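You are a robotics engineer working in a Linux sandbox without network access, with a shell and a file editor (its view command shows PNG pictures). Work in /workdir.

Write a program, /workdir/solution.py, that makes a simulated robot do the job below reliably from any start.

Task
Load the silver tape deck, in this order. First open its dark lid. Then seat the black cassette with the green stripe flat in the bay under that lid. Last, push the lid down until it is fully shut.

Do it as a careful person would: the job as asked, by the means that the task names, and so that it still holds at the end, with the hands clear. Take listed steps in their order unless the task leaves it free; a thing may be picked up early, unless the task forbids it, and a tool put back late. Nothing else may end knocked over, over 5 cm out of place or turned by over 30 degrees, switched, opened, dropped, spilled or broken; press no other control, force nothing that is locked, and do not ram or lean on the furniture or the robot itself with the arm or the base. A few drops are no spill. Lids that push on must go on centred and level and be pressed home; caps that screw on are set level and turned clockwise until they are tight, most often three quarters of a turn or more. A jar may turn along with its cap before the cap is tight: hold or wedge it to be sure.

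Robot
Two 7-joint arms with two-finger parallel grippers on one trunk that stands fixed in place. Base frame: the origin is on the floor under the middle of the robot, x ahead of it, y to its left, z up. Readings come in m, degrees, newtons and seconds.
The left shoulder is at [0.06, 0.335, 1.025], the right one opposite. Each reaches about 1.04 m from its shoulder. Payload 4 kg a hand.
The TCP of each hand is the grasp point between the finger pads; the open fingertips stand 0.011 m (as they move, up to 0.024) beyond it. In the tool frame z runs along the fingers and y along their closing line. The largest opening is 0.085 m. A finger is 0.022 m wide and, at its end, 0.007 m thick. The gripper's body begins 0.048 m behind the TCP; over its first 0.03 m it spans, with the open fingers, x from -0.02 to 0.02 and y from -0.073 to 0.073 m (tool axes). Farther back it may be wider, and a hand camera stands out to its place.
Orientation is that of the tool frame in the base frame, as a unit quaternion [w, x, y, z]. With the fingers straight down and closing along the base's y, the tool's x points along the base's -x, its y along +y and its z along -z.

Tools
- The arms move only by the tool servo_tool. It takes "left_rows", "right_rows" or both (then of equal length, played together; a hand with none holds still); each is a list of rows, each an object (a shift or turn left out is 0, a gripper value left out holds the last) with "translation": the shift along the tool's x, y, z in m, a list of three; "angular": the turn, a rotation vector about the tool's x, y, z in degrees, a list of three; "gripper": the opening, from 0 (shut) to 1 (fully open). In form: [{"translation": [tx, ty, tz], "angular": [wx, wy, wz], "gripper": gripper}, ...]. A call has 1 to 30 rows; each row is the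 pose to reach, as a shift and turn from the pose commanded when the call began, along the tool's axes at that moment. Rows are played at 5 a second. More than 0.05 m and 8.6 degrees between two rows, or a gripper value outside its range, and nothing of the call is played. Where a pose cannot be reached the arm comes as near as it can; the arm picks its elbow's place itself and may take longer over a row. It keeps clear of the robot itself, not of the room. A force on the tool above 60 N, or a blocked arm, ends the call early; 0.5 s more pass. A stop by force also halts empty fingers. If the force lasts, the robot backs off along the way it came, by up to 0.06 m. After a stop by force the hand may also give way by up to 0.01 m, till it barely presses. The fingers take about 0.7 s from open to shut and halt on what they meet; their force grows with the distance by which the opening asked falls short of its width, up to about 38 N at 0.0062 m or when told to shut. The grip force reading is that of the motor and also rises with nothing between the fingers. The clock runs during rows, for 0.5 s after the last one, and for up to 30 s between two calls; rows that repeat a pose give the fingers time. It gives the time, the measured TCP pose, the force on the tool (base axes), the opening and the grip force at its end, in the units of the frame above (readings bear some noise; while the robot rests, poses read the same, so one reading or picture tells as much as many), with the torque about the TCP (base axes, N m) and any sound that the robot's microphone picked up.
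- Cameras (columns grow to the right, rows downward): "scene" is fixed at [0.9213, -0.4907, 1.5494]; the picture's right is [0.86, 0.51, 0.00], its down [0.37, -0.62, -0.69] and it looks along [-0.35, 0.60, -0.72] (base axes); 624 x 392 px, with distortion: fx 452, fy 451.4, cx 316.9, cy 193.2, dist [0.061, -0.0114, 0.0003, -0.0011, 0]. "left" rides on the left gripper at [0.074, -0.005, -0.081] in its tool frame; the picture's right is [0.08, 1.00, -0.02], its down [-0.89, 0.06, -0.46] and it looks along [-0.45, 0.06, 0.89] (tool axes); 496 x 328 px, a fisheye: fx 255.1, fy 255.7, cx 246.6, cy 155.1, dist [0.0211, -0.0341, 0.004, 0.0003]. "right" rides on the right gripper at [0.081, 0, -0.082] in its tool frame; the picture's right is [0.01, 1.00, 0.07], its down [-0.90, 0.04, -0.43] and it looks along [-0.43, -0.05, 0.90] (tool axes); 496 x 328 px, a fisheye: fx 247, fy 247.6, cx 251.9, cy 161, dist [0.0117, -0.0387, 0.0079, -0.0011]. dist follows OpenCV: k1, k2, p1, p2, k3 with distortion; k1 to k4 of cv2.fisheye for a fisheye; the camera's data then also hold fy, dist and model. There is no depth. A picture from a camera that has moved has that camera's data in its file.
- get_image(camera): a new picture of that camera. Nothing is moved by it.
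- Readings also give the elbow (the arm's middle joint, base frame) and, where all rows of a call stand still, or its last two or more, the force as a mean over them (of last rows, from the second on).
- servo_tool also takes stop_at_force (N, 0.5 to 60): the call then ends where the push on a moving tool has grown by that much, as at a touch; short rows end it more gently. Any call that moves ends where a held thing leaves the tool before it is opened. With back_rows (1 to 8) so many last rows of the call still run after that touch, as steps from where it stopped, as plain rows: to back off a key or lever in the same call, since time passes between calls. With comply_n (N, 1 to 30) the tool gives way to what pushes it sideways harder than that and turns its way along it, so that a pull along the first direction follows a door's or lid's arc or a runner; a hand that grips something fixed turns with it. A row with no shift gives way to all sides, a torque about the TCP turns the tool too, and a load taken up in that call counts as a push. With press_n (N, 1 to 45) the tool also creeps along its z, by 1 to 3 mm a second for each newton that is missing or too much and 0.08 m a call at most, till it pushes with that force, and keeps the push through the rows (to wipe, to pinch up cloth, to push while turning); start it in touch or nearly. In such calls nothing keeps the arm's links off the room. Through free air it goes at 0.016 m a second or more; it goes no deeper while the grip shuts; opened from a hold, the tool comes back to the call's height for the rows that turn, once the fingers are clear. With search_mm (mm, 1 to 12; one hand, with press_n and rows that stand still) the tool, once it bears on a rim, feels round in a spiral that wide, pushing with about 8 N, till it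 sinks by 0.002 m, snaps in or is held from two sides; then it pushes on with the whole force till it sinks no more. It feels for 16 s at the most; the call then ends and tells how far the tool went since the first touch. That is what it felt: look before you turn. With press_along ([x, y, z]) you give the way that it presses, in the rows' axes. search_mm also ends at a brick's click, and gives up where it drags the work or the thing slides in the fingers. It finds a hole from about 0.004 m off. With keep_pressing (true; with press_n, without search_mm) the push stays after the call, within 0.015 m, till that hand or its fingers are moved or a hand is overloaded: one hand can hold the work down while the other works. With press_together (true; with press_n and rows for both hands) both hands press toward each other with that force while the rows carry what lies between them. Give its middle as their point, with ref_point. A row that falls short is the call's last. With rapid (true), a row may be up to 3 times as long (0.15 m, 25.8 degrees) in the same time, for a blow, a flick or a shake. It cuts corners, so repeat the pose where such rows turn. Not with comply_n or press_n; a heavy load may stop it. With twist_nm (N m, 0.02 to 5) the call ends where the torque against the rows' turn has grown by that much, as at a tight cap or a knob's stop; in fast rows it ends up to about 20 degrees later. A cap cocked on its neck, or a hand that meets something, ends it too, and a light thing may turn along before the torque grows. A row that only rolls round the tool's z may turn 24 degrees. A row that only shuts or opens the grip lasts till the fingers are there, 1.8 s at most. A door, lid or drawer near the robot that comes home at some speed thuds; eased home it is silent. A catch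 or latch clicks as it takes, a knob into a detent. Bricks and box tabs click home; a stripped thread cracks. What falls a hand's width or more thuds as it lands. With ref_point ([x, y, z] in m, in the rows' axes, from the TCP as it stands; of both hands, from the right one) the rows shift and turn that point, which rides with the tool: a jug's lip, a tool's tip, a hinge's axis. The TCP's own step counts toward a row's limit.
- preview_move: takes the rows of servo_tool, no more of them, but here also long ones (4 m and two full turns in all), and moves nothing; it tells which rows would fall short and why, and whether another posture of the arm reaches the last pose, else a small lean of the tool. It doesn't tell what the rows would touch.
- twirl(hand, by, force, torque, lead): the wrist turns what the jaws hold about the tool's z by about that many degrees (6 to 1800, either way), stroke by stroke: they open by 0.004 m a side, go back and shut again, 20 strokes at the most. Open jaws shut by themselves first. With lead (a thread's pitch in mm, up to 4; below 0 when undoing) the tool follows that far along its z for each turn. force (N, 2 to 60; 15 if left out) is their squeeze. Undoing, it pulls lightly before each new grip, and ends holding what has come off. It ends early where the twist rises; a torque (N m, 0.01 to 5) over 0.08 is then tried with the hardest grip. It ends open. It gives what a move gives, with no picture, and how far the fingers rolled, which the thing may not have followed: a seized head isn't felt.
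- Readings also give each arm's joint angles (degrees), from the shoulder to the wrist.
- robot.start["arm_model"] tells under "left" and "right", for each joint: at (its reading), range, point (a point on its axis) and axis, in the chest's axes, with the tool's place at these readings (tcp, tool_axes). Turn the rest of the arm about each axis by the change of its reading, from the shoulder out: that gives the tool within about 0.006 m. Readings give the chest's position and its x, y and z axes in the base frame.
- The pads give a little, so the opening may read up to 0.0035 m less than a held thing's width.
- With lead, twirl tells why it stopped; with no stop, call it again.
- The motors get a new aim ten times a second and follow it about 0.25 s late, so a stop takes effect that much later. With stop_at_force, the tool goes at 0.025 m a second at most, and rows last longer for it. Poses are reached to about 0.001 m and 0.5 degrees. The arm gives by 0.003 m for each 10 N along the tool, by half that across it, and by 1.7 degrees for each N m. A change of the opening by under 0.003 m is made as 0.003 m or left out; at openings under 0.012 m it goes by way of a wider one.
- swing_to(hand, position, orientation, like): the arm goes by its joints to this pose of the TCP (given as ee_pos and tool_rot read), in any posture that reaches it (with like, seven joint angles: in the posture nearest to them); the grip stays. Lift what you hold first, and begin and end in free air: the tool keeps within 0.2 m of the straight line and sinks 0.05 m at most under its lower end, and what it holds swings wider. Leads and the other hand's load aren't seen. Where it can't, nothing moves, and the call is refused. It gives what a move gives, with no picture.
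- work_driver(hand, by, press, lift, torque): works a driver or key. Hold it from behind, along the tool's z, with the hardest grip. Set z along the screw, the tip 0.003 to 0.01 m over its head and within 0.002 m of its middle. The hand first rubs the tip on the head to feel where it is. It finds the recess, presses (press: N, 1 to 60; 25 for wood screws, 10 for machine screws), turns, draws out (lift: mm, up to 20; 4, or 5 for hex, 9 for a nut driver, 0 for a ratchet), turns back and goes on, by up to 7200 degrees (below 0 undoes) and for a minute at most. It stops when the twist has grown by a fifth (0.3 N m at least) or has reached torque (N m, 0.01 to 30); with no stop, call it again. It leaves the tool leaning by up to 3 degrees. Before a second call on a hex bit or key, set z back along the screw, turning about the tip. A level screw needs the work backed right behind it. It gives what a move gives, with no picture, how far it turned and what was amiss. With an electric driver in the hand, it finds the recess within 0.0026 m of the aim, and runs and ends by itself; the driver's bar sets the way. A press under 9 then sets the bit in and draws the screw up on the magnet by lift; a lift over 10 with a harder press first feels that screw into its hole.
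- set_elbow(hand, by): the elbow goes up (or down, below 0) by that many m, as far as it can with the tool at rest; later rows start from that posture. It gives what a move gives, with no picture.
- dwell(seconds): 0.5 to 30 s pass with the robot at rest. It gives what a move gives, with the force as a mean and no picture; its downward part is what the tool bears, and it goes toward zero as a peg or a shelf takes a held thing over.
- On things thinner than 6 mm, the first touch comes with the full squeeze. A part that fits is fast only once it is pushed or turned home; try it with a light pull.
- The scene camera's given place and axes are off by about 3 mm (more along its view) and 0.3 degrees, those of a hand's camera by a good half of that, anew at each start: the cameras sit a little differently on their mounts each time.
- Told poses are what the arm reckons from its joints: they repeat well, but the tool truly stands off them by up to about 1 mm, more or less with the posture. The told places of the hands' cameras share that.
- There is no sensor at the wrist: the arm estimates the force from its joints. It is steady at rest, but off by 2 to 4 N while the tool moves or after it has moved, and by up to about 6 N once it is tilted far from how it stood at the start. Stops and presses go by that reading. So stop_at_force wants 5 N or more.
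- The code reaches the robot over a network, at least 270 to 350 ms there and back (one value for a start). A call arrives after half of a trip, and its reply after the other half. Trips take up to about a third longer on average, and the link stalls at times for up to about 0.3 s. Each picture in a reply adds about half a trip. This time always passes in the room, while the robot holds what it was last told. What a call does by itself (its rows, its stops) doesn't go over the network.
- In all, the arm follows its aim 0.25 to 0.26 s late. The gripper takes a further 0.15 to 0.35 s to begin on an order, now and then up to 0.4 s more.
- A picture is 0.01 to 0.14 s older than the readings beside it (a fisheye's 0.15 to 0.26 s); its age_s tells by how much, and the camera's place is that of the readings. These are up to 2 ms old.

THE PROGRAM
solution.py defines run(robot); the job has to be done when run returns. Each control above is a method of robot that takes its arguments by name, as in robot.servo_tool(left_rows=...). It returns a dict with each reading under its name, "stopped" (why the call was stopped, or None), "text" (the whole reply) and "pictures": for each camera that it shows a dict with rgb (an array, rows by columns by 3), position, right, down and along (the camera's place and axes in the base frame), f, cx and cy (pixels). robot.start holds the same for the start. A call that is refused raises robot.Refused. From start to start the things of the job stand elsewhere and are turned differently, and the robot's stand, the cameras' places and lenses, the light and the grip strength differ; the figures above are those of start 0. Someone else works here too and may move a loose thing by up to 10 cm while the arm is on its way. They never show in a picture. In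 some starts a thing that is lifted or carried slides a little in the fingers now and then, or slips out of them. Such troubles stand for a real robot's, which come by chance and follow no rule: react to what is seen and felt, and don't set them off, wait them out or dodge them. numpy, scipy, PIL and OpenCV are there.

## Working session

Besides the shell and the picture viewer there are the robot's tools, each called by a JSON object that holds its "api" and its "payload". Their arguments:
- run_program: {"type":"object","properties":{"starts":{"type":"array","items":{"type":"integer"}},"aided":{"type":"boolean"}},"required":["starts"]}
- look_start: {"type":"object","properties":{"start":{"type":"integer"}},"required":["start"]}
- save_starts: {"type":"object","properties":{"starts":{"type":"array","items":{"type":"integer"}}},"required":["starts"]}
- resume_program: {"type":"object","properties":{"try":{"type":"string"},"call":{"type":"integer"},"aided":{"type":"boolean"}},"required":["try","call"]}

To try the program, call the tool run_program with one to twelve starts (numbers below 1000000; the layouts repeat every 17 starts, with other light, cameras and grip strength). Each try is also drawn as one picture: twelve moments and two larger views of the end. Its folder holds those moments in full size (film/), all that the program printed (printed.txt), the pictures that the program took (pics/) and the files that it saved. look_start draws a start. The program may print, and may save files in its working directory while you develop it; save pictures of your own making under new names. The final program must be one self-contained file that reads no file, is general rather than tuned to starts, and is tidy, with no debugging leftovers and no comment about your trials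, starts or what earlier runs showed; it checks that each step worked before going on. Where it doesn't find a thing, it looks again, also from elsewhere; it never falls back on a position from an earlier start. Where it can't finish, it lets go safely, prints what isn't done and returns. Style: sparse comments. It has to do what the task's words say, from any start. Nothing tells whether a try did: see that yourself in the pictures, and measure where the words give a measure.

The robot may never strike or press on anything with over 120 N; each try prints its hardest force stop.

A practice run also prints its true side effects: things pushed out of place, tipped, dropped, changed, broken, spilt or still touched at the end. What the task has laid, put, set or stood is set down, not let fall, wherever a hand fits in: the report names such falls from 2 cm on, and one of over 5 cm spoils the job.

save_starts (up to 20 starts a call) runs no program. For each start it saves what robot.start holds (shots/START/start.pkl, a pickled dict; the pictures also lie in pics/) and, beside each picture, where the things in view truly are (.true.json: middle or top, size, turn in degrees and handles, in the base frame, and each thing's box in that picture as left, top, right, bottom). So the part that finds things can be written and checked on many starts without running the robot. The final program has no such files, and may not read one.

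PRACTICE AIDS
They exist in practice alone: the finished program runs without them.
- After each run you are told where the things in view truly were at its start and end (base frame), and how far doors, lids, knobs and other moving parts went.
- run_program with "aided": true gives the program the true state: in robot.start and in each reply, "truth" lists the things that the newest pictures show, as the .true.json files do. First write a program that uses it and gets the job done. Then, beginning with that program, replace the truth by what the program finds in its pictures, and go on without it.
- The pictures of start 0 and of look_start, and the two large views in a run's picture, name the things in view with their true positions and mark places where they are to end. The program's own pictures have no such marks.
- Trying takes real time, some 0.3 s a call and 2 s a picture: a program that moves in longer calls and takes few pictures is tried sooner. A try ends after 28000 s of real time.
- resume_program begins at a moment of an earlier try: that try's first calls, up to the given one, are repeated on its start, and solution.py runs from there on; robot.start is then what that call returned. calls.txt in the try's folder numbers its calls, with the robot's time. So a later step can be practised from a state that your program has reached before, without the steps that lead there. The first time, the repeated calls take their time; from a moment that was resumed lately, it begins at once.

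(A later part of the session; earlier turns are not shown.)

{"api": "run_program", "payload": {"starts": [111,112,113,114,115,116,117,118,500017,7301,88042,999001]}}

```text
start 111: the program ran to its end; ended at 132 s after 62 calls; force stops 0; side effects: none; picture: runs/028_start111/film.png
truly, at the start (base frame, m): tape deck lid middle [0.859, -0.1, 0.858], turned to -0.0 degrees (shut 0.0, open 100.0); cassette tape middle [0.637, -0.008, 0.802], turned -174.0 degrees; tape deck bay top [0.863, -0.1, 0.84], turned -92.0 degrees; yellow label record middle [0.643, 0.196, 0.797], turned -4.0 degrees; cassette tape middle [0.638, -0.164, 0.802], turned -100.0 degrees; box of gauze pads middle [0.688, -0.303, 0.848], turned 89.0 degrees; record player stop key middle [0.775, 0.152, 0.862], slid to -0.0 (shut 0.0, open 0.002); record player start key middle [0.776, 0.202, 0.862], slid to -0.0 (shut 0.0, open 0.002)
truly, at the end (base frame, m): tape deck lid middle [0.859, -0.1, 0.858], turned to -0.0 degrees (shut 0.0, open 100.0); cassette tape middle [0.861, -0.099, 0.846], turned -92.0 degrees; tape deck bay top [0.863, -0.1, 0.84], turned -92.0 degrees; tape deck play key middle [0.772, -0.08, 0.843], slid to -0.0 (shut 0.0, open 0.003); tape deck fast forward key middle [0.771, -0.116, 0.843], slid to -0.0 (shut 0.0, open 0.003); tape deck rewind key middle [0.773, -0.044, 0.843], slid to -0.0 (shut 0.0, open 0.003); tape deck stop key middle [0.77, -0.152, 0.843], slid to -0.0 (shut 0.0, open 0.003); cassette tape middle [0.638, -0.164, 0.802], turned -100.0 degrees; box of gauze pads middle [0.688, -0.303, 0.848], turned 89.0 degrees; tape deck middle [0.88, -0.1, 0.826], turned -92.0 degrees; record player stop key middle [0.775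, 0.152, 0.862], slid to -0.0 (shut 0.0, open 0.002); record player start key middle [0.776, 0.202, 0.862], slid to -0.0 (shut 0.0, open 0.002); archive bench slide top drawer middle [0.745, -0.117, 0.669], slid to 0.0 (shut 0.0, open 0.368); slide scanner power switch middle [0.838, -0.369, 0.856], slid to 0.0 (shut 0.0, open 0.014); yellow label record middle [0.643, 0.196, 0.797], turned -4.0 degrees; record player tone arm middle [0.935, 0.173, 0.899], turned to -0.0 degrees (shut 0.0, open 4.0)
truly, parts that move: tape deck lid turns from 0 (shut) to 100 (open) degrees: -0 at the start, -0 to 97.6 on the way, -0 at the end; record player stop key slides from 0 (shut) to 2 (open) mm: -0 at the start, -0 to -0 on the way, -0 at the end; record player start key slides from 0 (shut) to 2 (open) mm: -0 at the start, -0 to -0 on the way, -0 at the end; tape deck play key slides from 0 (shut) to 3 (open) mm: -0 at the start, -0 to -0 on the way, -0 at the end; tape deck fast forward key slides from 0 (shut) to 3 (open) mm: -0 at the start, -0 to -0 on the way, -0 at the end; tape deck rewind key slides from 0 (shut) to 3 (open) mm: -0 at the start, -0 to -0 on the way, -0 at the end; tape deck stop key slides from 0 (shut) to 3 (open) mm: -0 at the start, -0 to -0 on the way, -0 at the end; archive bench slide top drawer slides from 0 (shut) to 368 (open) mm: 0 at the start, 0 to 0 on the way, 0 at the end
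Done: the cassette is seated and the lid is shut.

start 112: the program ran to its end; ended at 160 s after 68 calls; force stops 0; side effects: none; picture: runs/028_start112/film.png
truly, at the start (base frame, m): tape deck lid middle [0.841, -0.149, 0.862], turned to -0.0 degrees (shut 0.0, open 100.0); cassette tape middle [0.586, -0.023, 0.805], turned 68.0 degrees; tape deck bay top [0.844, -0.149, 0.843], turned -91.0 degrees; cassette tape middle [0.62, -0.214, 0.805], turned -99.0 degrees; mug middle [0.655, -0.377, 0.847], turned 107.0 degrees; yellow label record middle [0.623, 0.146, 0.8], turned -4.0 degrees
truly, at the end (base frame, m): tape deck lid middle [0.84, -0.15, 0.862], turned to -0.0 degrees (shut 0.0, open 100.0); cassette tape middle [0.844, -0.149, 0.849], turned -91.0 degrees; tape deck bay top [0.844, -0.15, 0.843], turned -91.0 degrees; tape deck fast forward key middle [0.753, -0.166, 0.846], slid to -0.0 (shut 0.0, open 0.003); tape deck play key middle [0.753, -0.13, 0.846], slid to -0.0 (shut 0.0, open 0.003); tape deck stop key middle [0.752, -0.202, 0.846], slid to -0.0 (shut 0.0, open 0.003); tape deck rewind key middle [0.754, -0.094, 0.846], slid to -0.0 (shut 0.0, open 0.003); cassette tape middle [0.62, -0.214, 0.805], turned -99.0 degrees; tape deck middle [0.861, -0.15, 0.829], turned -91.0 degrees; mug middle [0.655, -0.377, 0.847], turned 107.0 degrees; lid middle [0.854, -0.343, 0.89], turned -58.0 degrees; record player stop key middle [0.755, 0.103, 0.865], slid to -0.0 (shut 0.0, open 0.002); pill bottle middle [0.854, -0.343, 0.847], turned -58.0 degrees; record player start key middle [0.756, 0.153, 0.865], slid to -0.0 (shut 0.0, open 0.002); archive bench slide top drawer middle [0.726, -0.167, 0.673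], slid to 0.0 (shut 0.0, open 0.368); slide scanner power switch middle [0.821, -0.419, 0.859], slid to 0.0 (shut 0.0, open 0.014)
truly, parts that move: tape deck lid turns from 0 (shut) to 100 (open) degrees: -0 at the start, -0 to 97.9 on the way, -0 at the end; tape deck fast forward key slides from 0 (shut) to 3 (open) mm: -0 at the start, -0 to -0 on the way, -0 at the end; tape deck play key slides from 0 (shut) to 3 (open) mm: -0 at the start, -0 to -0 on the way, -0 at the end; tape deck stop key slides from 0 (shut) to 3 (open) mm: -0 at the start, -0 to -0 on the way, -0 at the end; tape deck rewind key slides from 0 (shut) to 3 (open) mm: -0 at the start, -0 to -0 on the way, -0 at the end; record player stop key slides from 0 (shut) to 2 (open) mm: -0 at the start, -0 to -0 on the way, -0 at the end; archive bench slide top drawer slides from 0 (shut) to 368 (open) mm: 0 at the start, 0 to 0 on the way, 0 at the end; slide scanner power switch slides from 0 (shut) to 14 (open) mm: 0 at the start, 0 to 0 on the way, 0 at the end
Done: the cassette is seated and the lid is shut.

start 113: the program ran to its end; ended at 142 s after 63 calls; force stops 0; side effects: none; picture: runs/028_start113/film.png
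truly, at the start (base frame, m): tape deck lid middle [0.857, -0.127, 0.872], turned to -0.0 degrees (shut 0.0, open 100.0); cassette tape middle [0.596, 0.005, 0.816], turned 11.0 degrees; tape deck bay top [0.86, -0.127, 0.854], turned -92.0 degrees; yellow label record middle [0.641, 0.169, 0.811], turned -4.0 degrees; cassette tape middle [0.635, -0.191, 0.816], turned -100.0 degrees; record player stop key middle [0.773, 0.125, 0.876], slid to -0.0 (shut 0.0, open 0.002); record player start key middle [0.774, 0.175, 0.876], slid to -0.0 (shut 0.0, open 0.002); tape deck stop key middle [0.768, -0.179, 0.857], slid to -0.0 (shut 0.0, open 0.003); tape deck fast forward key middle [0.769, -0.143, 0.857], slid to -0.0 (shut 0.0, open 0.003); tape deck play key middle [0.77, -0.107, 0.857], slid to -0.0 (shut 0.0, open 0.003)
truly, at the end (base frame, m): tape deck lid middle [0.857, -0.127, 0.872], turned to -0.0 degrees (shut 0.0, open 100.0); cassette tape middle [0.859, -0.128, 0.86], turned -92.0 degrees; tape deck bay top [0.86, -0.127, 0.854], turned -92.0 degrees; tape deck fast forward key middle [0.769, -0.143, 0.857], slid to -0.0 (shut 0.0, open 0.003); tape deck play key middle [0.77, -0.107, 0.857], slid to -0.0 (shut 0.0, open 0.003); tape deck stop key middle [0.768, -0.179, 0.857], slid to -0.0 (shut 0.0, open 0.003); tape deck rewind key middle [0.771, -0.071, 0.857], slid to -0.0 (shut 0.0, open 0.003); cassette tape middle [0.635, -0.191, 0.816], turned -100.0 degrees; tape deck middle [0.877, -0.128, 0.84], turned -92.0 degrees; record player stop key middle [0.773, 0.125, 0.876], slid to -0.0 (shut 0.0, open 0.002); record player start key middle [0.774, 0.175, 0.876], slid to -0.0 (shut 0.0, open 0.002); archive bench slide top drawer middle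 [0.742, -0.144, 0.683], slid to 0.0 (shut 0.0, open 0.368); slide scanner power switch middle [0.835, -0.397, 0.87], slid to 0.0 (shut 0.0, open 0.014); yellow label record middle [0.641, 0.169, 0.811], turned -4.0 degrees; record player tone arm middle [0.933, 0.146, 0.913], turned to -0.0 degrees (shut 0.0, open 4.0); slide scanner scan key middle [0.835, -0.469, 0.87], slid to -0.0 (shut 0.0, open 0.002)
truly, parts that move: tape deck lid turns from 0 (shut) to 100 (open) degrees: -0 at the start, -0 to 97.8 on the way, -0 at the end; record player stop key slides from 0 (shut) to 2 (open) mm: -0 at the start, -0 to -0 on the way, -0 at the end; record player start key slides from 0 (shut) to 2 (open) mm: -0 at the start, -0 to -0 on the way, -0 at the end; tape deck stop key slides from 0 (shut) to 3 (open) mm: -0 at the start, -0 to -0 on the way, -0 at the end; tape deck fast forward key slides from 0 (shut) to 3 (open) mm: -0 at the start, -0 to -0 on the way, -0 at the end; tape deck play key slides from 0 (shut) to 3 (open) mm: -0 at the start, -0 to -0 on the way, -0 at the end; tape deck rewind key slides from 0 (shut) to 3 (open) mm: -0 at the start, -0 to -0 on the way, -0 at the end; archive bench slide top drawer slides from 0 (shut) to 368 (open) mm: 0 at the start, 0 to 0 on the way, 0 at the end
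Done: the cassette is seated and the lid is shut.

start 114: the program ran to its end; ended at 136 s after 62 calls; force stops 0; side effects: none; picture: runs/028_start114/film.png
truly, at the start (base frame, m): tape deck lid middle [0.845, -0.114, 0.869], turned to -0.0 degrees (shut 0.0, open 100.0); cassette tape middle [0.621, -0.01, 0.812], turned 135.0 degrees; tape deck bay top [0.849, -0.114, 0.85], turned -90.0 degrees; yellow label record middle [0.619, 0.174, 0.807], turned -2.0 degrees; cassette tape middle [0.626, -0.186, 0.812], turned -98.0 degrees; record player stop key middle [0.752, 0.135, 0.872], slid to -0.0 (shut 0.0, open 0.002); record player start key middle [0.751, 0.185, 0.872], slid to -0.0 (shut 0.0, open 0.002); red label record middle [0.617, 0.384, 0.807], turned 29.0 degrees; tape deck rewind key middle [0.757, -0.061, 0.853], slid to -0.0 (shut 0.0, open 0.003); tape deck stop key middle [0.758, -0.169, 0.853], slid to -0.0 (shut 0.0, open 0.003); tape deck fast forward key middle [0.758, -0.133, 0.853], slid to -0.0 (shut 0.0, open 0.003)
truly, at the end (base frame, m): tape deck lid middle [0.845, -0.114, 0.869], turned to -0.0 degrees (shut 0.0, open 100.0); cassette tape middle [0.847, -0.115, 0.856], turned -90.0 degrees; tape deck bay top [0.849, -0.114, 0.85], turned -90.0 degrees; tape deck play key middle [0.757, -0.097, 0.853], slid to -0.0 (shut 0.0, open 0.003); tape deck fast forward key middle [0.758, -0.133, 0.853], slid to -0.0 (shut 0.0, open 0.003); tape deck rewind key middle [0.757, -0.061, 0.853], slid to -0.0 (shut 0.0, open 0.003); tape deck stop key middle [0.758, -0.169, 0.853], slid to -0.0 (shut 0.0, open 0.003); cassette tape middle [0.626, -0.186, 0.812], turned -98.0 degrees; tape deck middle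 [0.866, -0.114, 0.836], turned -90.0 degrees; record player stop key middle [0.752, 0.135, 0.872], slid to -0.0 (shut 0.0, open 0.002); mug middle [0.729, -0.386, 0.854], turned 101.0 degrees; record player start key middle [0.751, 0.185, 0.872], slid to -0.0 (shut 0.0, open 0.002); archive bench slide top drawer middle [0.731, -0.135, 0.68], slid to 0.0 (shut 0.0, open 0.368); slide scanner power switch middle [0.833, -0.384, 0.866], slid to 0.0 (shut 0.0, open 0.014); yellow label record middle [0.619, 0.174, 0.807], turned -2.0 degrees; record player tone arm middle [0.912, 0.162, 0.91], turned to -0.0 degrees (shut 0.0, open 4.0)
truly, parts that move: tape deck lid turns from 0 (shut) to 100 (open) degrees: -0 at the start, -0 to 97.1 on the way, -0 at the end; record player stop key slides from 0 (shut) to 2 (open) mm: -0 at the start, -0 to -0 on the way, -0 at the end; record player start key slides from 0 (shut) to 2 (open) mm: -0 at the start, -0 to -0 on the way, -0 at the end; tape deck rewind key slides from 0 (shut) to 3 (open) mm: -0 at the start, -0 to -0 on the way, -0 at the end; tape deck stop key slides from 0 (shut) to 3 (open) mm: -0 at the start, -0 to -0 on the way, -0 at the end; tape deck fast forward key slides from 0 (shut) to 3 (open) mm: -0 at the start, -0 to -0 on the way, -0 at the end; tape deck play key slides from 0 (shut) to 3 (open) mm: -0 at the start, -0 to -0 on the way, -0 at the end; archive bench slide top drawer slides from 0 (shut) to 368 (open) mm: 0 at the start, 0 to 0 on the way, 0 at the end
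Done: the cassette is seated and the lid is shut.

start 115: the program ran to its end; ended at 137 s after 63 calls; force stops 0; side effects: none; picture: runs/028_start115/film.png
truly, at the start (base frame, m): tape deck lid middle [0.879, -0.031, 0.861], turned to -0.0 degrees (shut 0.0, open 100.0); cassette tape middle [0.645, 0.09, 0.804], turned 16.0 degrees; tape deck bay top [0.883, -0.03, 0.842], turned -84.0 degrees; box of gauze pads middle [0.658, -0.294, 0.851], turned -118.0 degrees; cassette tape middle [0.669, -0.125, 0.804], turned -92.0 degrees; yellow label record middle [0.624, 0.233, 0.799], turned 4.0 degrees
truly, at the end (base frame, m): tape deck lid middle [0.879, -0.031, 0.861], turned to -0.0 degrees (shut 0.0, open 100.0); cassette tape middle [0.881, -0.032, 0.848], turned -84.0 degrees; tape deck bay top [0.883, -0.03, 0.842], turned -84.0 degrees; tape deck fast forward key middle [0.794, -0.058, 0.845], slid to -0.0 (shut 0.0, open 0.003); tape deck play key middle [0.79, -0.023, 0.845], slid to -0.0 (shut 0.0, open 0.003); tape deck stop key middle [0.798, -0.094, 0.845], slid to -0.0 (shut 0.0, open 0.003); tape deck rewind key middle [0.786, 0.013, 0.845], slid to -0.0 (shut 0.0, open 0.003); cassette tape middle [0.669, -0.125, 0.804], turned -92.0 degrees; tape deck middle [0.899, -0.029, 0.828], turned -84.0 degrees; box of gauze pads middle [0.658, -0.294, 0.851], turned -118.0 degrees; record player stop key middle [0.761, 0.208, 0.864], slid to -0.0 (shut 0.0, open 0.002); record player start key middle [0.755, 0.257, 0.864], slid to -0.0 (shut 0.0, open 0.002); archive bench slide top drawer middle [0.768, -0.063, 0.672], slid to 0.0 (shut 0.0, open 0.368); slide scanner power switch middle [0.895, -0.301, 0.858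], slid to 0.0 (shut 0.0, open 0.014); yellow label record middle [0.624, 0.233, 0.799], turned 4.0 degrees; record player tone arm middle [0.917, 0.25, 0.901], turned to -0.0 degrees (shut 0.0, open 4.0)
truly, parts that move: tape deck lid turns from 0 (shut) to 100 (open) degrees: -0 at the start, -0 to 97.5 on the way, -0 at the end; tape deck fast forward key slides from 0 (shut) to 3 (open) mm: -0 at the start, -0 to -0 on the way, -0 at the end; tape deck play key slides from 0 (shut) to 3 (open) mm: -0 at the start, -0 to -0 on the way, -0 at the end; tape deck stop key slides from 0 (shut) to 3 (open) mm: -0 at the start, -0 to -0 on the way, -0 at the end; tape deck rewind key slides from 0 (shut) to 3 (open) mm: -0 at the start, -0 to -0 on the way, -0 at the end; record player stop key slides from 0 (shut) to 2 (open) mm: -0 at the start, -0 to -0 on the way, -0 at the end; archive bench slide top drawer slides from 0 (shut) to 368 (open) mm: 0 at the start, 0 to 0 on the way, 0 at the end; record player start key slides from 0 (shut) to 2 (open) mm: -0 at the start, -0 to -0 on the way, -0 at the end
Done: the cassette is seated and the lid is shut.

start 116: the program ran to its end; ended at 165 s after 78 calls; force stops 0; side effects: none; picture: runs/028_start116/film.png
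truly, at the start (base frame, m): tape deck lid middle [0.804, -0.231, 0.858], turned to -0.0 degrees (shut 0.0, open 100.0); cassette tape middle [0.546, -0.069, 0.801], turned -33.0 degrees; tape deck bay top [0.807, -0.231, 0.839], turned -96.0 degrees; record player stop key middle [0.741, 0.028, 0.861], slid to -0.0 (shut 0.0, open 0.002); record player start key middle [0.746, 0.078, 0.861], slid to -0.0 (shut 0.0, open 0.002); yellow label record middle [0.613, 0.083, 0.796], turned -9.0 degrees; cassette tape middle [0.578, -0.275, 0.801], turned -104.0 degrees; cactus middle [0.64, -0.461, 0.876], turned -48.0 degrees; tape deck rewind key middle [0.723, -0.167, 0.842], slid to -0.0 (shut 0.0, open 0.003); tape deck stop key middle [0.71, -0.274, 0.842], slid to -0.0 (shut 0.0, open 0.003); tape deck play key middle [0.719, -0.203, 0.842], slid to -0.0 (shut 0.0, open 0.003); tape deck fast forward key middle [0.715, -0.239, 0.842], slid to -0.0 (shut 0.0, open 0.003); red label record middle [0.637, 0.292, 0.796], turned 22.0 degrees; record player tone arm middle [0.903, 0.035, 0.899], turned to -0.0 degrees (shut 0.0, open 4.0); slide scanner power switch middle [0.759, -0.497, 0.855], slid to 0.0 (shut 0.0, open 0.014)
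truly, at the end (base frame, m): tape deck lid middle [0.803, -0.231, 0.858], turned to -0.0 degrees (shut 0.0, open 100.0); cassette tape middle [0.805, -0.231, 0.845], turned -97.0 degrees; tape deck bay top [0.807, -0.231, 0.839], turned -96.0 degrees; tape deck play key middle [0.718, -0.203, 0.842], slid to -0.0 (shut 0.0, open 0.003); tape deck fast forward key middle [0.714, -0.239, 0.842], slid to -0.0 (shut 0.0, open 0.003); tape deck rewind key middle [0.722, -0.167, 0.842], slid to -0.0 (shut 0.0, open 0.003); tape deck stop key middle [0.71, -0.274, 0.842], slid to -0.0 (shut 0.0, open 0.003); cassette tape middle [0.578, -0.275, 0.801], turned -104.0 degrees; tape deck middle [0.824, -0.233, 0.825], turned -96.0 degrees; record player stop key middle [0.741, 0.028, 0.861], slid to -0.0 (shut 0.0, open 0.002); cactus middle [0.64, -0.461, 0.876], turned -48.0 degrees; record player start key middle [0.746, 0.078, 0.861], slid to -0.0 (shut 0.0, open 0.002); archive bench slide top drawer middle [0.688, -0.238, 0.669], slid to 0.0 (shut 0.0, open 0.368); slide scanner power switch middle [0.759, -0.497, 0.855], slid to 0.0 (shut 0.0, open 0.014); yellow label record middle [0.613, 0.083, 0.796], turned -9.0 degrees; record player tone arm middle [0.903, 0.035, 0.899], turned to -0.0 degrees (shut 0.0, open 4.0)
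truly, parts that move: tape deck lid turns from 0 (shut) to 100 (open) degrees: -0 at the start, -0 to 97.8 on the way, -0 at the end; record player stop key slides from 0 (shut) to 2 (open) mm: -0 at the start, -0 to -0 on the way, -0 at the end; record player start key slides from 0 (shut) to 2 (open) mm: -0 at the start, -0 to -0 on the way, -0 at the end; tape deck rewind key slides from 0 (shut) to 3 (open) mm: -0 at the start, -0 to -0 on the way, -0 at the end; tape deck stop key slides from 0 (shut) to 3 (open) mm: -0 at the start, -0 to -0 on the way, -0 at the end; tape deck play key slides from 0 (shut) to 3 (open) mm: -0 at the start, -0 to -0 on the way, -0 at the end; tape deck fast forward key slides from 0 (shut) to 3 (open) mm: -0 at the start, -0 to -0 on the way, -0 at the end; record player tone arm turns from 0 (shut) to 4 (open) degrees: -0 at the start, -0 to -0 on the way, -0 at the end
Done: the cassette is seated and the lid is shut.

start 117: the program ran to its end; ended at 132 s after 61 calls; force stops 0; side effects: none; picture: runs/028_start117/film.png
truly, at the start (base frame, m): tape deck lid middle [0.856, 0.022, 0.865], turned to -0.0 degrees (shut 0.0, open 100.0); cassette tape middle [0.622, 0.105, 0.808], turned -146.0 degrees; tape deck bay top [0.859, 0.022, 0.846], turned -86.0 degrees; cassette tape middle [0.642, -0.064, 0.808], turned -94.0 degrees; yellow label record middle [0.611, 0.295, 0.803], turned 1.0 degrees
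truly, at the end (base frame, m): tape deck lid middle [0.856, 0.022, 0.865], turned to -0.0 degrees (shut 0.0, open 100.0); cassette tape middle [0.858, 0.022, 0.852], turned -86.0 degrees; tape deck bay top [0.859, 0.022, 0.846], turned -86.0 degrees; tape deck play key middle [0.767, 0.033, 0.849], slid to -0.0 (shut 0.0, open 0.003); tape deck fast forward key middle [0.77, -0.003, 0.849], slid to -0.0 (shut 0.0, open 0.003); tape deck rewind key middle [0.765, 0.069, 0.849], slid to -0.0 (shut 0.0, open 0.003); tape deck stop key middle [0.772, -0.039, 0.849], slid to -0.0 (shut 0.0, open 0.003); cassette tape middle [0.642, -0.064, 0.808], turned -94.0 degrees; tape deck middle [0.876, 0.023, 0.832], turned -86.0 degrees; record player stop key middle [0.746, 0.264, 0.868], slid to -0.0 (shut 0.0, open 0.002); record player start key middle [0.743, 0.314, 0.868], slid to -0.0 (shut 0.0, open 0.002); archive bench slide top drawer middle [0.744, -0.006, 0.676], slid to 0.0 (shut 0.0, open 0.368); slide scanner power switch middle [0.862, -0.249, 0.862], slid to 0.0 (shut 0.0, open 0.014); yellow label record middle [0.611, 0.295, 0.803], turned 1.0 degrees; record player tone arm middle [0.904, 0.301, 0.906], turned to -0.0 degrees (shut 0.0, open 4.0); slide scanner scan key middle [0.869, -0.32, 0.862], slid to -0.0 (shut 0.0, open 0.002)
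truly, parts that move: tape deck lid turns from 0 (shut) to 100 (open) degrees: -0 at the start, -0 to 97.4 on the way, -0 at the end; tape deck fast forward key slides from 0 (shut) to 3 (open) mm: -0 at the start, -0 to -0 on the way, -0 at the end; tape deck play key slides from 0 (shut) to 3 (open) mm: -0 at the start, -0 to -0 on the way, -0 at the end; tape deck stop key slides from 0 (shut) to 3 (open) mm: -0 at the start, -0 to -0 on the way, -0 at the end; tape deck rewind key slides from 0 (shut) to 3 (open) mm: -0 at the start, -0 to -0 on the way, -0 at the end; record player stop key slides from 0 (shut) to 2 (open) mm: -0 at the start, -0 to -0 on the way, -0 at the end; archive bench slide top drawer slides from 0 (shut) to 368 (open) mm: 0 at the start, 0 to 0 on the way, 0 at the end; slide scanner power switch slides from 0 (shut) to 14 (open) mm: 0 at the start, 0 to 0 on the way, 0 at the end
Done: the cassette is seated and the lid is shut.

start 118: the program ran to its end; ended at 161 s after 78 calls; force stops 0; side effects: none; picture: runs/028_start118/film.png
truly, at the start (base frame, m): tape deck lid middle [0.867, -0.069, 0.864], turned to -0.0 degrees (shut 0.0, open 100.0); cassette tape middle [0.679, 0.023, 0.807], turned 5.0 degrees; tape deck bay top [0.871, -0.069, 0.845], turned -86.0 degrees; cactus middle [0.68, -0.294, 0.882], turned -138.0 degrees; cassette tape middle [0.653, -0.153, 0.807], turned -94.0 degrees
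truly, at the end (base frame, m): tape deck lid middle [0.867, -0.069, 0.864], turned to -0.0 degrees (shut 0.0, open 100.0); cassette tape middle [0.869, -0.07, 0.851], turned -87.0 degrees; tape deck bay top [0.871, -0.069, 0.845], turned -86.0 degrees; tape deck fast forward key middle [0.781, -0.092, 0.848], slid to -0.0 (shut 0.0, open 0.003); tape deck play key middle [0.779, -0.057, 0.848], slid to -0.0 (shut 0.0, open 0.003); tape deck stop key middle [0.783, -0.128, 0.848], slid to -0.0 (shut 0.0, open 0.003); tape deck rewind key middle [0.776, -0.021, 0.848], slid to -0.0 (shut 0.0, open 0.003); cassette tape middle [0.653, -0.153, 0.807], turned -94.0 degrees; cactus middle [0.68, -0.294, 0.882], turned -138.0 degrees; tape deck middle [0.888, -0.068, 0.831], turned -86.0 degrees; record player stop key middle [0.76, 0.175, 0.867], slid to -0.0 (shut 0.0, open 0.002); record player start key middle [0.757, 0.225, 0.867], slid to -0.0 (shut 0.0, open 0.002); archive bench slide top drawer middle [0.755, -0.096, 0.675], slid to 0.0 (shut 0.0, open 0.368); slide scanner power switch middle [0.871, -0.339, 0.861], slid to 0.0 (shut 0.0, open 0.014); yellow label record middle [0.625, 0.206, 0.802], turned 1.0 degrees; record player tone arm middle [0.918, 0.21, 0.904], turned to -0.0 degrees (shut 0.0, open 4.0)
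truly, parts that move: tape deck lid turns from 0 (shut) to 100 (open) degrees: -0 at the start, -0 to 96.9 on the way, -0 at the end; tape deck fast forward key slides from 0 (shut) to 3 (open) mm: -0 at the start, -0 to -0 on the way, -0 at the end; tape deck play key slides from 0 (shut) to 3 (open) mm: -0 at the start, -0 to -0 on the way, -0 at the end; tape deck stop key slides from 0 (shut) to 3 (open) mm: -0 at the start, -0 to -0 on the way, -0 at the end; tape deck rewind key slides from 0 (shut) to 3 (open) mm: -0 at the start, -0 to -0 on the way, -0 at the end; record player stop key slides from 0 (shut) to 2 (open) mm: -0 at the start, -0 to -0 on the way, -0 at the end; archive bench slide top drawer slides from 0 (shut) to 368 (open) mm: 0 at the start, 0 to 0 on the way, 0 at the end; record player start key slides from 0 (shut) to 2 (open) mm: -0 at the start, -0 to -0 on the way, -0 at the end
Done: the cassette is seated and the lid is shut.

start 500017: the program ran to its end; ended at 157 s after 73 calls; force stops 0; side effects: none; picture: runs/028_start500017/film.png
truly, at the start (base frame, m): tape deck lid middle [0.879, -0.031, 0.861], turned to -0.0 degrees (shut 0.0, open 100.0); cassette tape middle [0.645, 0.09, 0.804], turned 16.0 degrees; tape deck bay top [0.883, -0.03, 0.842], turned -84.0 degrees; box of gauze pads middle [0.658, -0.294, 0.851], turned -118.0 degrees; yellow label record middle [0.624, 0.233, 0.799], turned 4.0 degrees; cassette tape middle [0.669, -0.125, 0.804], turned -92.0 degrees
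truly, at the end (base frame, m): tape deck lid middle [0.879, -0.031, 0.861], turned to -0.0 degrees (shut 0.0, open 100.0); cassette tape middle [0.881, -0.031, 0.848], turned -84.0 degrees; tape deck bay top [0.883, -0.03, 0.842], turned -84.0 degrees; tape deck play key middle [0.79, -0.023, 0.845], slid to -0.0 (shut 0.0, open 0.003); tape deck fast forward key middle [0.794, -0.058, 0.845], slid to -0.0 (shut 0.0, open 0.003); tape deck rewind key middle [0.786, 0.013, 0.845], slid to -0.0 (shut 0.0, open 0.003); tape deck stop key middle [0.798, -0.094, 0.845], slid to -0.0 (shut 0.0, open 0.003); cassette tape middle [0.669, -0.125, 0.804], turned -92.0 degrees; tape deck middle [0.899, -0.029, 0.828], turned -84.0 degrees; box of gauze pads middle [0.658, -0.294, 0.851], turned -118.0 degrees; record player stop key middle [0.761, 0.208, 0.864], slid to -0.0 (shut 0.0, open 0.002); record player start key middle [0.755, 0.257, 0.864], slid to -0.0 (shut 0.0, open 0.002); archive bench slide top drawer middle [0.768, -0.063, 0.672], slid to 0.0 (shut 0.0, open 0.368); slide scanner power switch middle [0.895, -0.301, 0.858], slid to 0.0 (shut 0.0, open 0.014); yellow label record middle [0.624, 0.233, 0.799], turned 4.0 degrees; record player tone arm middle [0.917, 0.25, 0.901], turned to -0.0 degrees (shut 0.0, open 4.0)
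truly, parts that move: tape deck lid turns from 0 (shut) to 100 (open) degrees: -0 at the start, -0 to 96.9 on the way, -0 at the end; tape deck play key slides from 0 (shut) to 3 (open) mm: -0 at the start, -0 to -0 on the way, -0 at the end; tape deck fast forward key slides from 0 (shut) to 3 (open) mm: -0 at the start, -0 to -0 on the way, -0 at the end; tape deck rewind key slides from 0 (shut) to 3 (open) mm: -0 at the start, -0 to -0 on the way, -0 at the end; tape deck stop key slides from 0 (shut) to 3 (open) mm: -0 at the start, -0 to -0 on the way, -0 at the end; record player stop key slides from 0 (shut) to 2 (open) mm: -0 at the start, -0 to -0 on the way, -0 at the end; archive bench slide top drawer slides from 0 (shut) to 368 (open) mm: 0 at the start, 0 to 0 on the way, 0 at the end; record player start key slides from 0 (shut) to 2 (open) mm: -0 at the start, -0 to -0 on the way, -0 at the end
Done: the cassette is seated and the lid is shut.

start 7301: the program ran to its end; ended at 179 s after 87 calls; force stops 0; side effects: none; picture: runs/028_start7301/film.png
truly, at the start (base frame, m): tape deck lid middle [0.866, -0.05, 0.872], turned to -0.0 degrees (shut 0.0, open 100.0); cassette tape middle [0.612, 0.032, 0.815], turned -121.0 degrees; tape deck bay top [0.869, -0.05, 0.853], turned -85.0 degrees; yellow label record middle [0.617, 0.219, 0.81], turned 2.0 degrees; record player stop key middle [0.753, 0.191, 0.875], slid to -0.0 (shut 0.0, open 0.002); record player start key middle [0.749, 0.24, 0.875], slid to -0.0 (shut 0.0, open 0.002); tape deck rewind key middle [0.774, -0.004, 0.856], slid to -0.0 (shut 0.0, open 0.003); red label record middle [0.599, 0.428, 0.81], turned 33.0 degrees; cassette tape middle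 [0.653, -0.139, 0.815], turned -93.0 degrees; tape deck play key middle [0.777, -0.04, 0.856], slid to -0.0 (shut 0.0, open 0.003)
truly, at the end (base frame, m): tape deck lid middle [0.866, -0.05, 0.872], turned to -0.0 degrees (shut 0.0, open 100.0); cassette tape middle [0.869, -0.05, 0.859], turned -85.0 degrees; tape deck bay top [0.869, -0.05, 0.853], turned -85.0 degrees; tape deck fast forward key middle [0.78, -0.076, 0.856], slid to -0.0 (shut 0.0, open 0.003); tape deck play key middle [0.777, -0.04, 0.856], slid to -0.0 (shut 0.0, open 0.003); tape deck stop key middle [0.783, -0.112, 0.856], slid to -0.0 (shut 0.0, open 0.003); tape deck rewind key middle [0.774, -0.004, 0.856], slid to -0.0 (shut 0.0, open 0.003); cassette tape middle [0.653, -0.139, 0.815], turned -93.0 degrees; tape deck middle [0.886, -0.049, 0.839], turned -85.0 degrees; record player stop key middle [0.753, 0.191, 0.875], slid to -0.0 (shut 0.0, open 0.002); record player start key middle [0.749, 0.24, 0.875], slid to -0.0 (shut 0.0, open 0.002); archive bench slide top drawer middle [0.754, -0.08, 0.683], slid to 0.0 (shut 0.0, open 0.368); slide scanner power switch middle [0.875, -0.321, 0.869], slid to 0.0 (shut 0.0, open 0.014); yellow label record middle [0.617, 0.219, 0.81], turned 2.0 degrees; record player tone arm middle [0.91, 0.229, 0.913], turned to -0.0 degrees (shut 0.0, open 4.0); slide scanner scan key middle [0.884, -0.392, 0.869], slid to -0.0 (shut 0.0, open 0.002)
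truly, parts that move: tape deck lid turns from 0 (shut) to 100 (open) degrees: -0 at the start, -0 to 98.5 on the way, -0 at the end; record player stop key slides from 0 (shut) to 2 (open) mm: -0 at the start, -0 to -0 on the way, -0 at the end; record player start key slides from 0 (shut) to 2 (open) mm: -0 at the start, -0 to -0 on the way, -0 at the end; tape deck rewind key slides from 0 (shut) to 3 (open) mm: -0 at the start, -0 to -0 on the way, -0 at the end; tape deck play key slides from 0 (shut) to 3 (open) mm: -0 at the start, -0 to -0 on the way, -0 at the end; tape deck fast forward key slides from 0 (shut) to 3 (open) mm: -0 at the start, -0 to -0 on the way, -0 at the end; tape deck stop key slides from 0 (shut) to 3 (open) mm: -0 at the start, -0 to -0 on the way, -0 at the end; archive bench slide top drawer slides from 0 (shut) to 368 (open) mm: 0 at the start, 0 to 0 on the way, 0 at the end
Done: the cassette is seated and the lid is shut.

start 88042: the program ran to its end; ended at 139 s after 63 calls; force stops 0; side effects: none; picture: runs/028_start88042/film.png
truly, at the start (base frame, m): tape deck lid middle [0.867, -0.069, 0.864], turned to -0.0 degrees (shut 0.0, open 100.0); cassette tape middle [0.679, 0.023, 0.807], turned 5.0 degrees; tape deck bay top [0.871, -0.069, 0.845], turned -86.0 degrees; yellow label record middle [0.625, 0.206, 0.802], turned 1.0 degrees; cactus middle [0.68, -0.294, 0.882], turned -138.0 degrees; record player stop key middle [0.76, 0.175, 0.867], slid to -0.0 (shut 0.0, open 0.002); cassette tape middle [0.653, -0.153, 0.807], turned -94.0 degrees; record player start key middle [0.757, 0.225, 0.867], slid to -0.0 (shut 0.0, open 0.002)
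truly, at the end (base frame, m): tape deck lid middle [0.867, -0.069, 0.864], turned to -0.0 degrees (shut 0.0, open 100.0); cassette tape middle [0.868, -0.07, 0.851], turned -86.0 degrees; tape deck bay top [0.871, -0.069, 0.845], turned -86.0 degrees; tape deck fast forward key middle [0.781, -0.092, 0.848], slid to -0.0 (shut 0.0, open 0.003); tape deck play key middle [0.779, -0.056, 0.848], slid to -0.0 (shut 0.0, open 0.003); tape deck stop key middle [0.783, -0.128, 0.848], slid to -0.0 (shut 0.0, open 0.003); tape deck rewind key middle [0.776, -0.021, 0.848], slid to -0.0 (shut 0.0, open 0.003); cassette tape middle [0.653, -0.153, 0.807], turned -94.0 degrees; cactus middle [0.68, -0.294, 0.882], turned -138.0 degrees; tape deck middle [0.888, -0.068, 0.831], turned -86.0 degrees; record player stop key middle [0.76, 0.175, 0.867], slid to -0.0 (shut 0.0, open 0.002); record player start key middle [0.757, 0.225, 0.867], slid to -0.0 (shut 0.0, open 0.002); archive bench slide top drawer middle [0.755, -0.096, 0.675], slid to 0.0 (shut 0.0, open 0.368); slide scanner power switch middle [0.871, -0.339, 0.861], slid to 0.0 (shut 0.0, open 0.014); yellow label record middle [0.625, 0.206, 0.802], turned 1.0 degrees; record player tone arm middle [0.918, 0.21, 0.904], turned to -0.0 degrees (shut 0.0, open 4.0)
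truly, parts that move: tape deck lid turns from 0 (shut) to 100 (open) degrees: -0 at the start, -0 to 97.3 on the way, -0 at the end; record player stop key slides from 0 (shut) to 2 (open) mm: -0 at the start, -0 to -0 on the way, -0 at the end; record player start key slides from 0 (shut) to 2 (open) mm: -0 at the start, -0 to -0 on the way, -0 at the end; tape deck fast forward key slides from 0 (shut) to 3 (open) mm: -0 at the start, -0 to -0 on the way, -0 at the end; tape deck play key slides from 0 (shut) to 3 (open) mm: -0 at the start, -0 to -0 on the way, -0 at the end; tape deck stop key slides from 0 (shut) to 3 (open) mm: -0 at the start, -0 to -0 on the way, -0 at the end; tape deck rewind key slides from 0 (shut) to 3 (open) mm: -0 at the start, -0 to -0 on the way, -0 at the end; archive bench slide top drawer slides from 0 (shut) to 368 (open) mm: 0 at the start, 0 to 0 on the way, 0 at the end
Done: the cassette is seated and the lid is shut.

start 999001: the program ran to its end; ended at 172 s after 77 calls; force stops 0; side effects: none; picture: runs/028_start999001/film.png
truly, at the start (base frame, m): tape deck lid middle [0.879, -0.031, 0.861], turned to -0.0 degrees (shut 0.0, open 100.0); cassette tape middle [0.645, 0.09, 0.804], turned 16.0 degrees; tape deck bay top [0.883, -0.03, 0.842], turned -84.0 degrees; box of gauze pads middle [0.658, -0.294, 0.851], turned -118.0 degrees; cassette tape middle [0.669, -0.125, 0.804], turned -92.0 degrees
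truly, at the end (base frame, m): tape deck lid middle [0.879, -0.031, 0.861], turned to -0.0 degrees (shut 0.0, open 100.0); cassette tape middle [0.881, -0.031, 0.848], turned -84.0 degrees; tape deck bay top [0.883, -0.03, 0.842], turned -84.0 degrees; tape deck play key middle [0.79, -0.023, 0.845], slid to -0.0 (shut 0.0, open 0.003); tape deck fast forward key middle [0.794, -0.058, 0.845], slid to -0.0 (shut 0.0, open 0.003); tape deck rewind key middle [0.786, 0.013, 0.845], slid to -0.0 (shut 0.0, open 0.003); tape deck stop key middle [0.798, -0.094, 0.845], slid to -0.0 (shut 0.0, open 0.003); cassette tape middle [0.669, -0.125, 0.804], turned -92.0 degrees; tape deck middle [0.899, -0.028, 0.828], turned -84.0 degrees; box of gauze pads middle [0.658, -0.294, 0.851], turned -118.0 degrees; record player stop key middle [0.761, 0.208, 0.864], slid to -0.0 (shut 0.0, open 0.002); record player start key middle [0.755, 0.257, 0.864], slid to -0.0 (shut 0.0, open 0.002); archive bench slide top drawer middle [0.768, -0.063, 0.672], slid to 0.0 (shut 0.0, open 0.368); slide scanner power switch middle [0.895, -0.301, 0.858], slid to 0.0 (shut 0.0, open 0.014); yellow label record middle [0.624, 0.233, 0.799], turned 4.0 degrees; record player tone arm middle [0.917, 0.25, 0.901], turned to -0.0 degrees (shut 0.0, open 4.0)
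truly, parts that move: tape deck lid turns from 0 (shut) to 100 (open) degrees: -0 at the start, -0 to 96.3 on the way, -0 at the end; tape deck stop key slides from 0 (shut) to 3 (open) mm: -0 at the start, -0 to -0 on the way, -0 at the end; tape deck fast forward key slides from 0 (shut) to 3 (open) mm: -0 at the start, -0 to -0 on the way, -0 at the end; tape deck play key slides from 0 (shut) to 3 (open) mm: -0 at the start, -0 to -0 on the way, -0 at the end; tape deck rewind key slides from 0 (shut) to 3 (open) mm: -0 at the start, -0 to -0 on the way, -0 at the end; record player stop key slides from 0 (shut) to 2 (open) mm: -0 at the start, -0 to -0 on the way, -0 at the end; archive bench slide top drawer slides from 0 (shut) to 368 (open) mm: 0 at the start, 0 to 0 on the way, 0 at the end; slide scanner power switch slides from 0 (shut) to 14 (open) mm: 0 at the start, 0 to 0 on the way, 0 at the end
Done: the cassette is seated and the lid is shut.
```

```bash
cd /workdir/runs; ls 028_start7301; head -c 1500 028_start7301/calls.txt; echo; for s in 111 112 116 118 500017 7301 999001; do echo == $s; wc -l 028_start$s/calls.txt; done
```

```text
calls.txt
film
film.png
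pics
printed.txt
solution.py
1 3.1 s servo_tool
2 5.6 s swing_to
3 6.0 s get_image
4 11.6 s servo_tool
5 12.1 s get_image
6 15.8 s servo_tool
7 16.2 s get_image
8 21.3 s servo_tool
9 23.0 s servo_tool
10 23.4 s get_image
11 27.1 s servo_tool
12 27.5 s get_image
13 30.1 s servo_tool
14 31.9 s servo_tool
15 33.6 s servo_tool
16 36.2 s servo_tool
17 37.8 s servo_tool
18 40.1 s servo_tool
19 43.6 s servo_tool
20 44.0 s get_image
21 48.2 s servo_tool
22 52.3 s servo_tool
23 54.4 s servo_tool
24 57.9 s servo_tool
25 58.2 s get_image
26 62.8 s servo_tool
27 63.2 s get_image
28 67.1 s servo_tool
29 67.6 s get_image
30 70.9 s servo_tool
31 72.8 s servo_tool
32 73.2 s get_image
33 75.5 s servo_tool
34 77.8 s servo_tool
35 78.1 s get_image
36 80.9 s servo_tool
37 81.3 s get_image
38 85.2 s servo_tool
39 85.6 s get_image
40 89.0 s servo_tool
41 90.9 s servo_tool
42 91.2 s get_image
43 92.9 s servo_tool
44 94.5 s servo_tool
45 94.9 s get_image
46 96.8 s servo_tool
47 98.9 s servo_tool
48 100.0 s servo_tool
49 102.0 s servo_tool
50 104.1 s servo_tool
51 104.4 s get_image
52 107.1 s servo_tool
53 107.5 s get_image
54 111.4 s servo_tool
55 111.8 s get_image
56 116.0 s servo_tool
57 117.9 s servo_tool
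58 118.3 s get_image
59 120.2 s servo_tool
60 121.9 s servo_tool
61 122.3 s get_image
62 124.0 s servo_tool
63 127.2 s servo_tool
64 127.6 s get_image
65 129.8 s servo_tool
66 130.2 s get_image
67 132.5 s servo_tool
68 134.2 s servo_tool
69 137.1 s servo_tool
70 139.2 s servo_tool
71 140.6 s servo_tool
72 141.0 s get_image

== 111
62 028_start111/calls.txt
== 112
68 028_start112/calls.txt
== 116
78 028_start116/calls.txt
== 118
78 028_start118/calls.txt
== 500017
73 028_start500017/calls.txt
== 7301
87 028_start7301/calls.txt
== 999001
77 028_start999001/calls.txt
```

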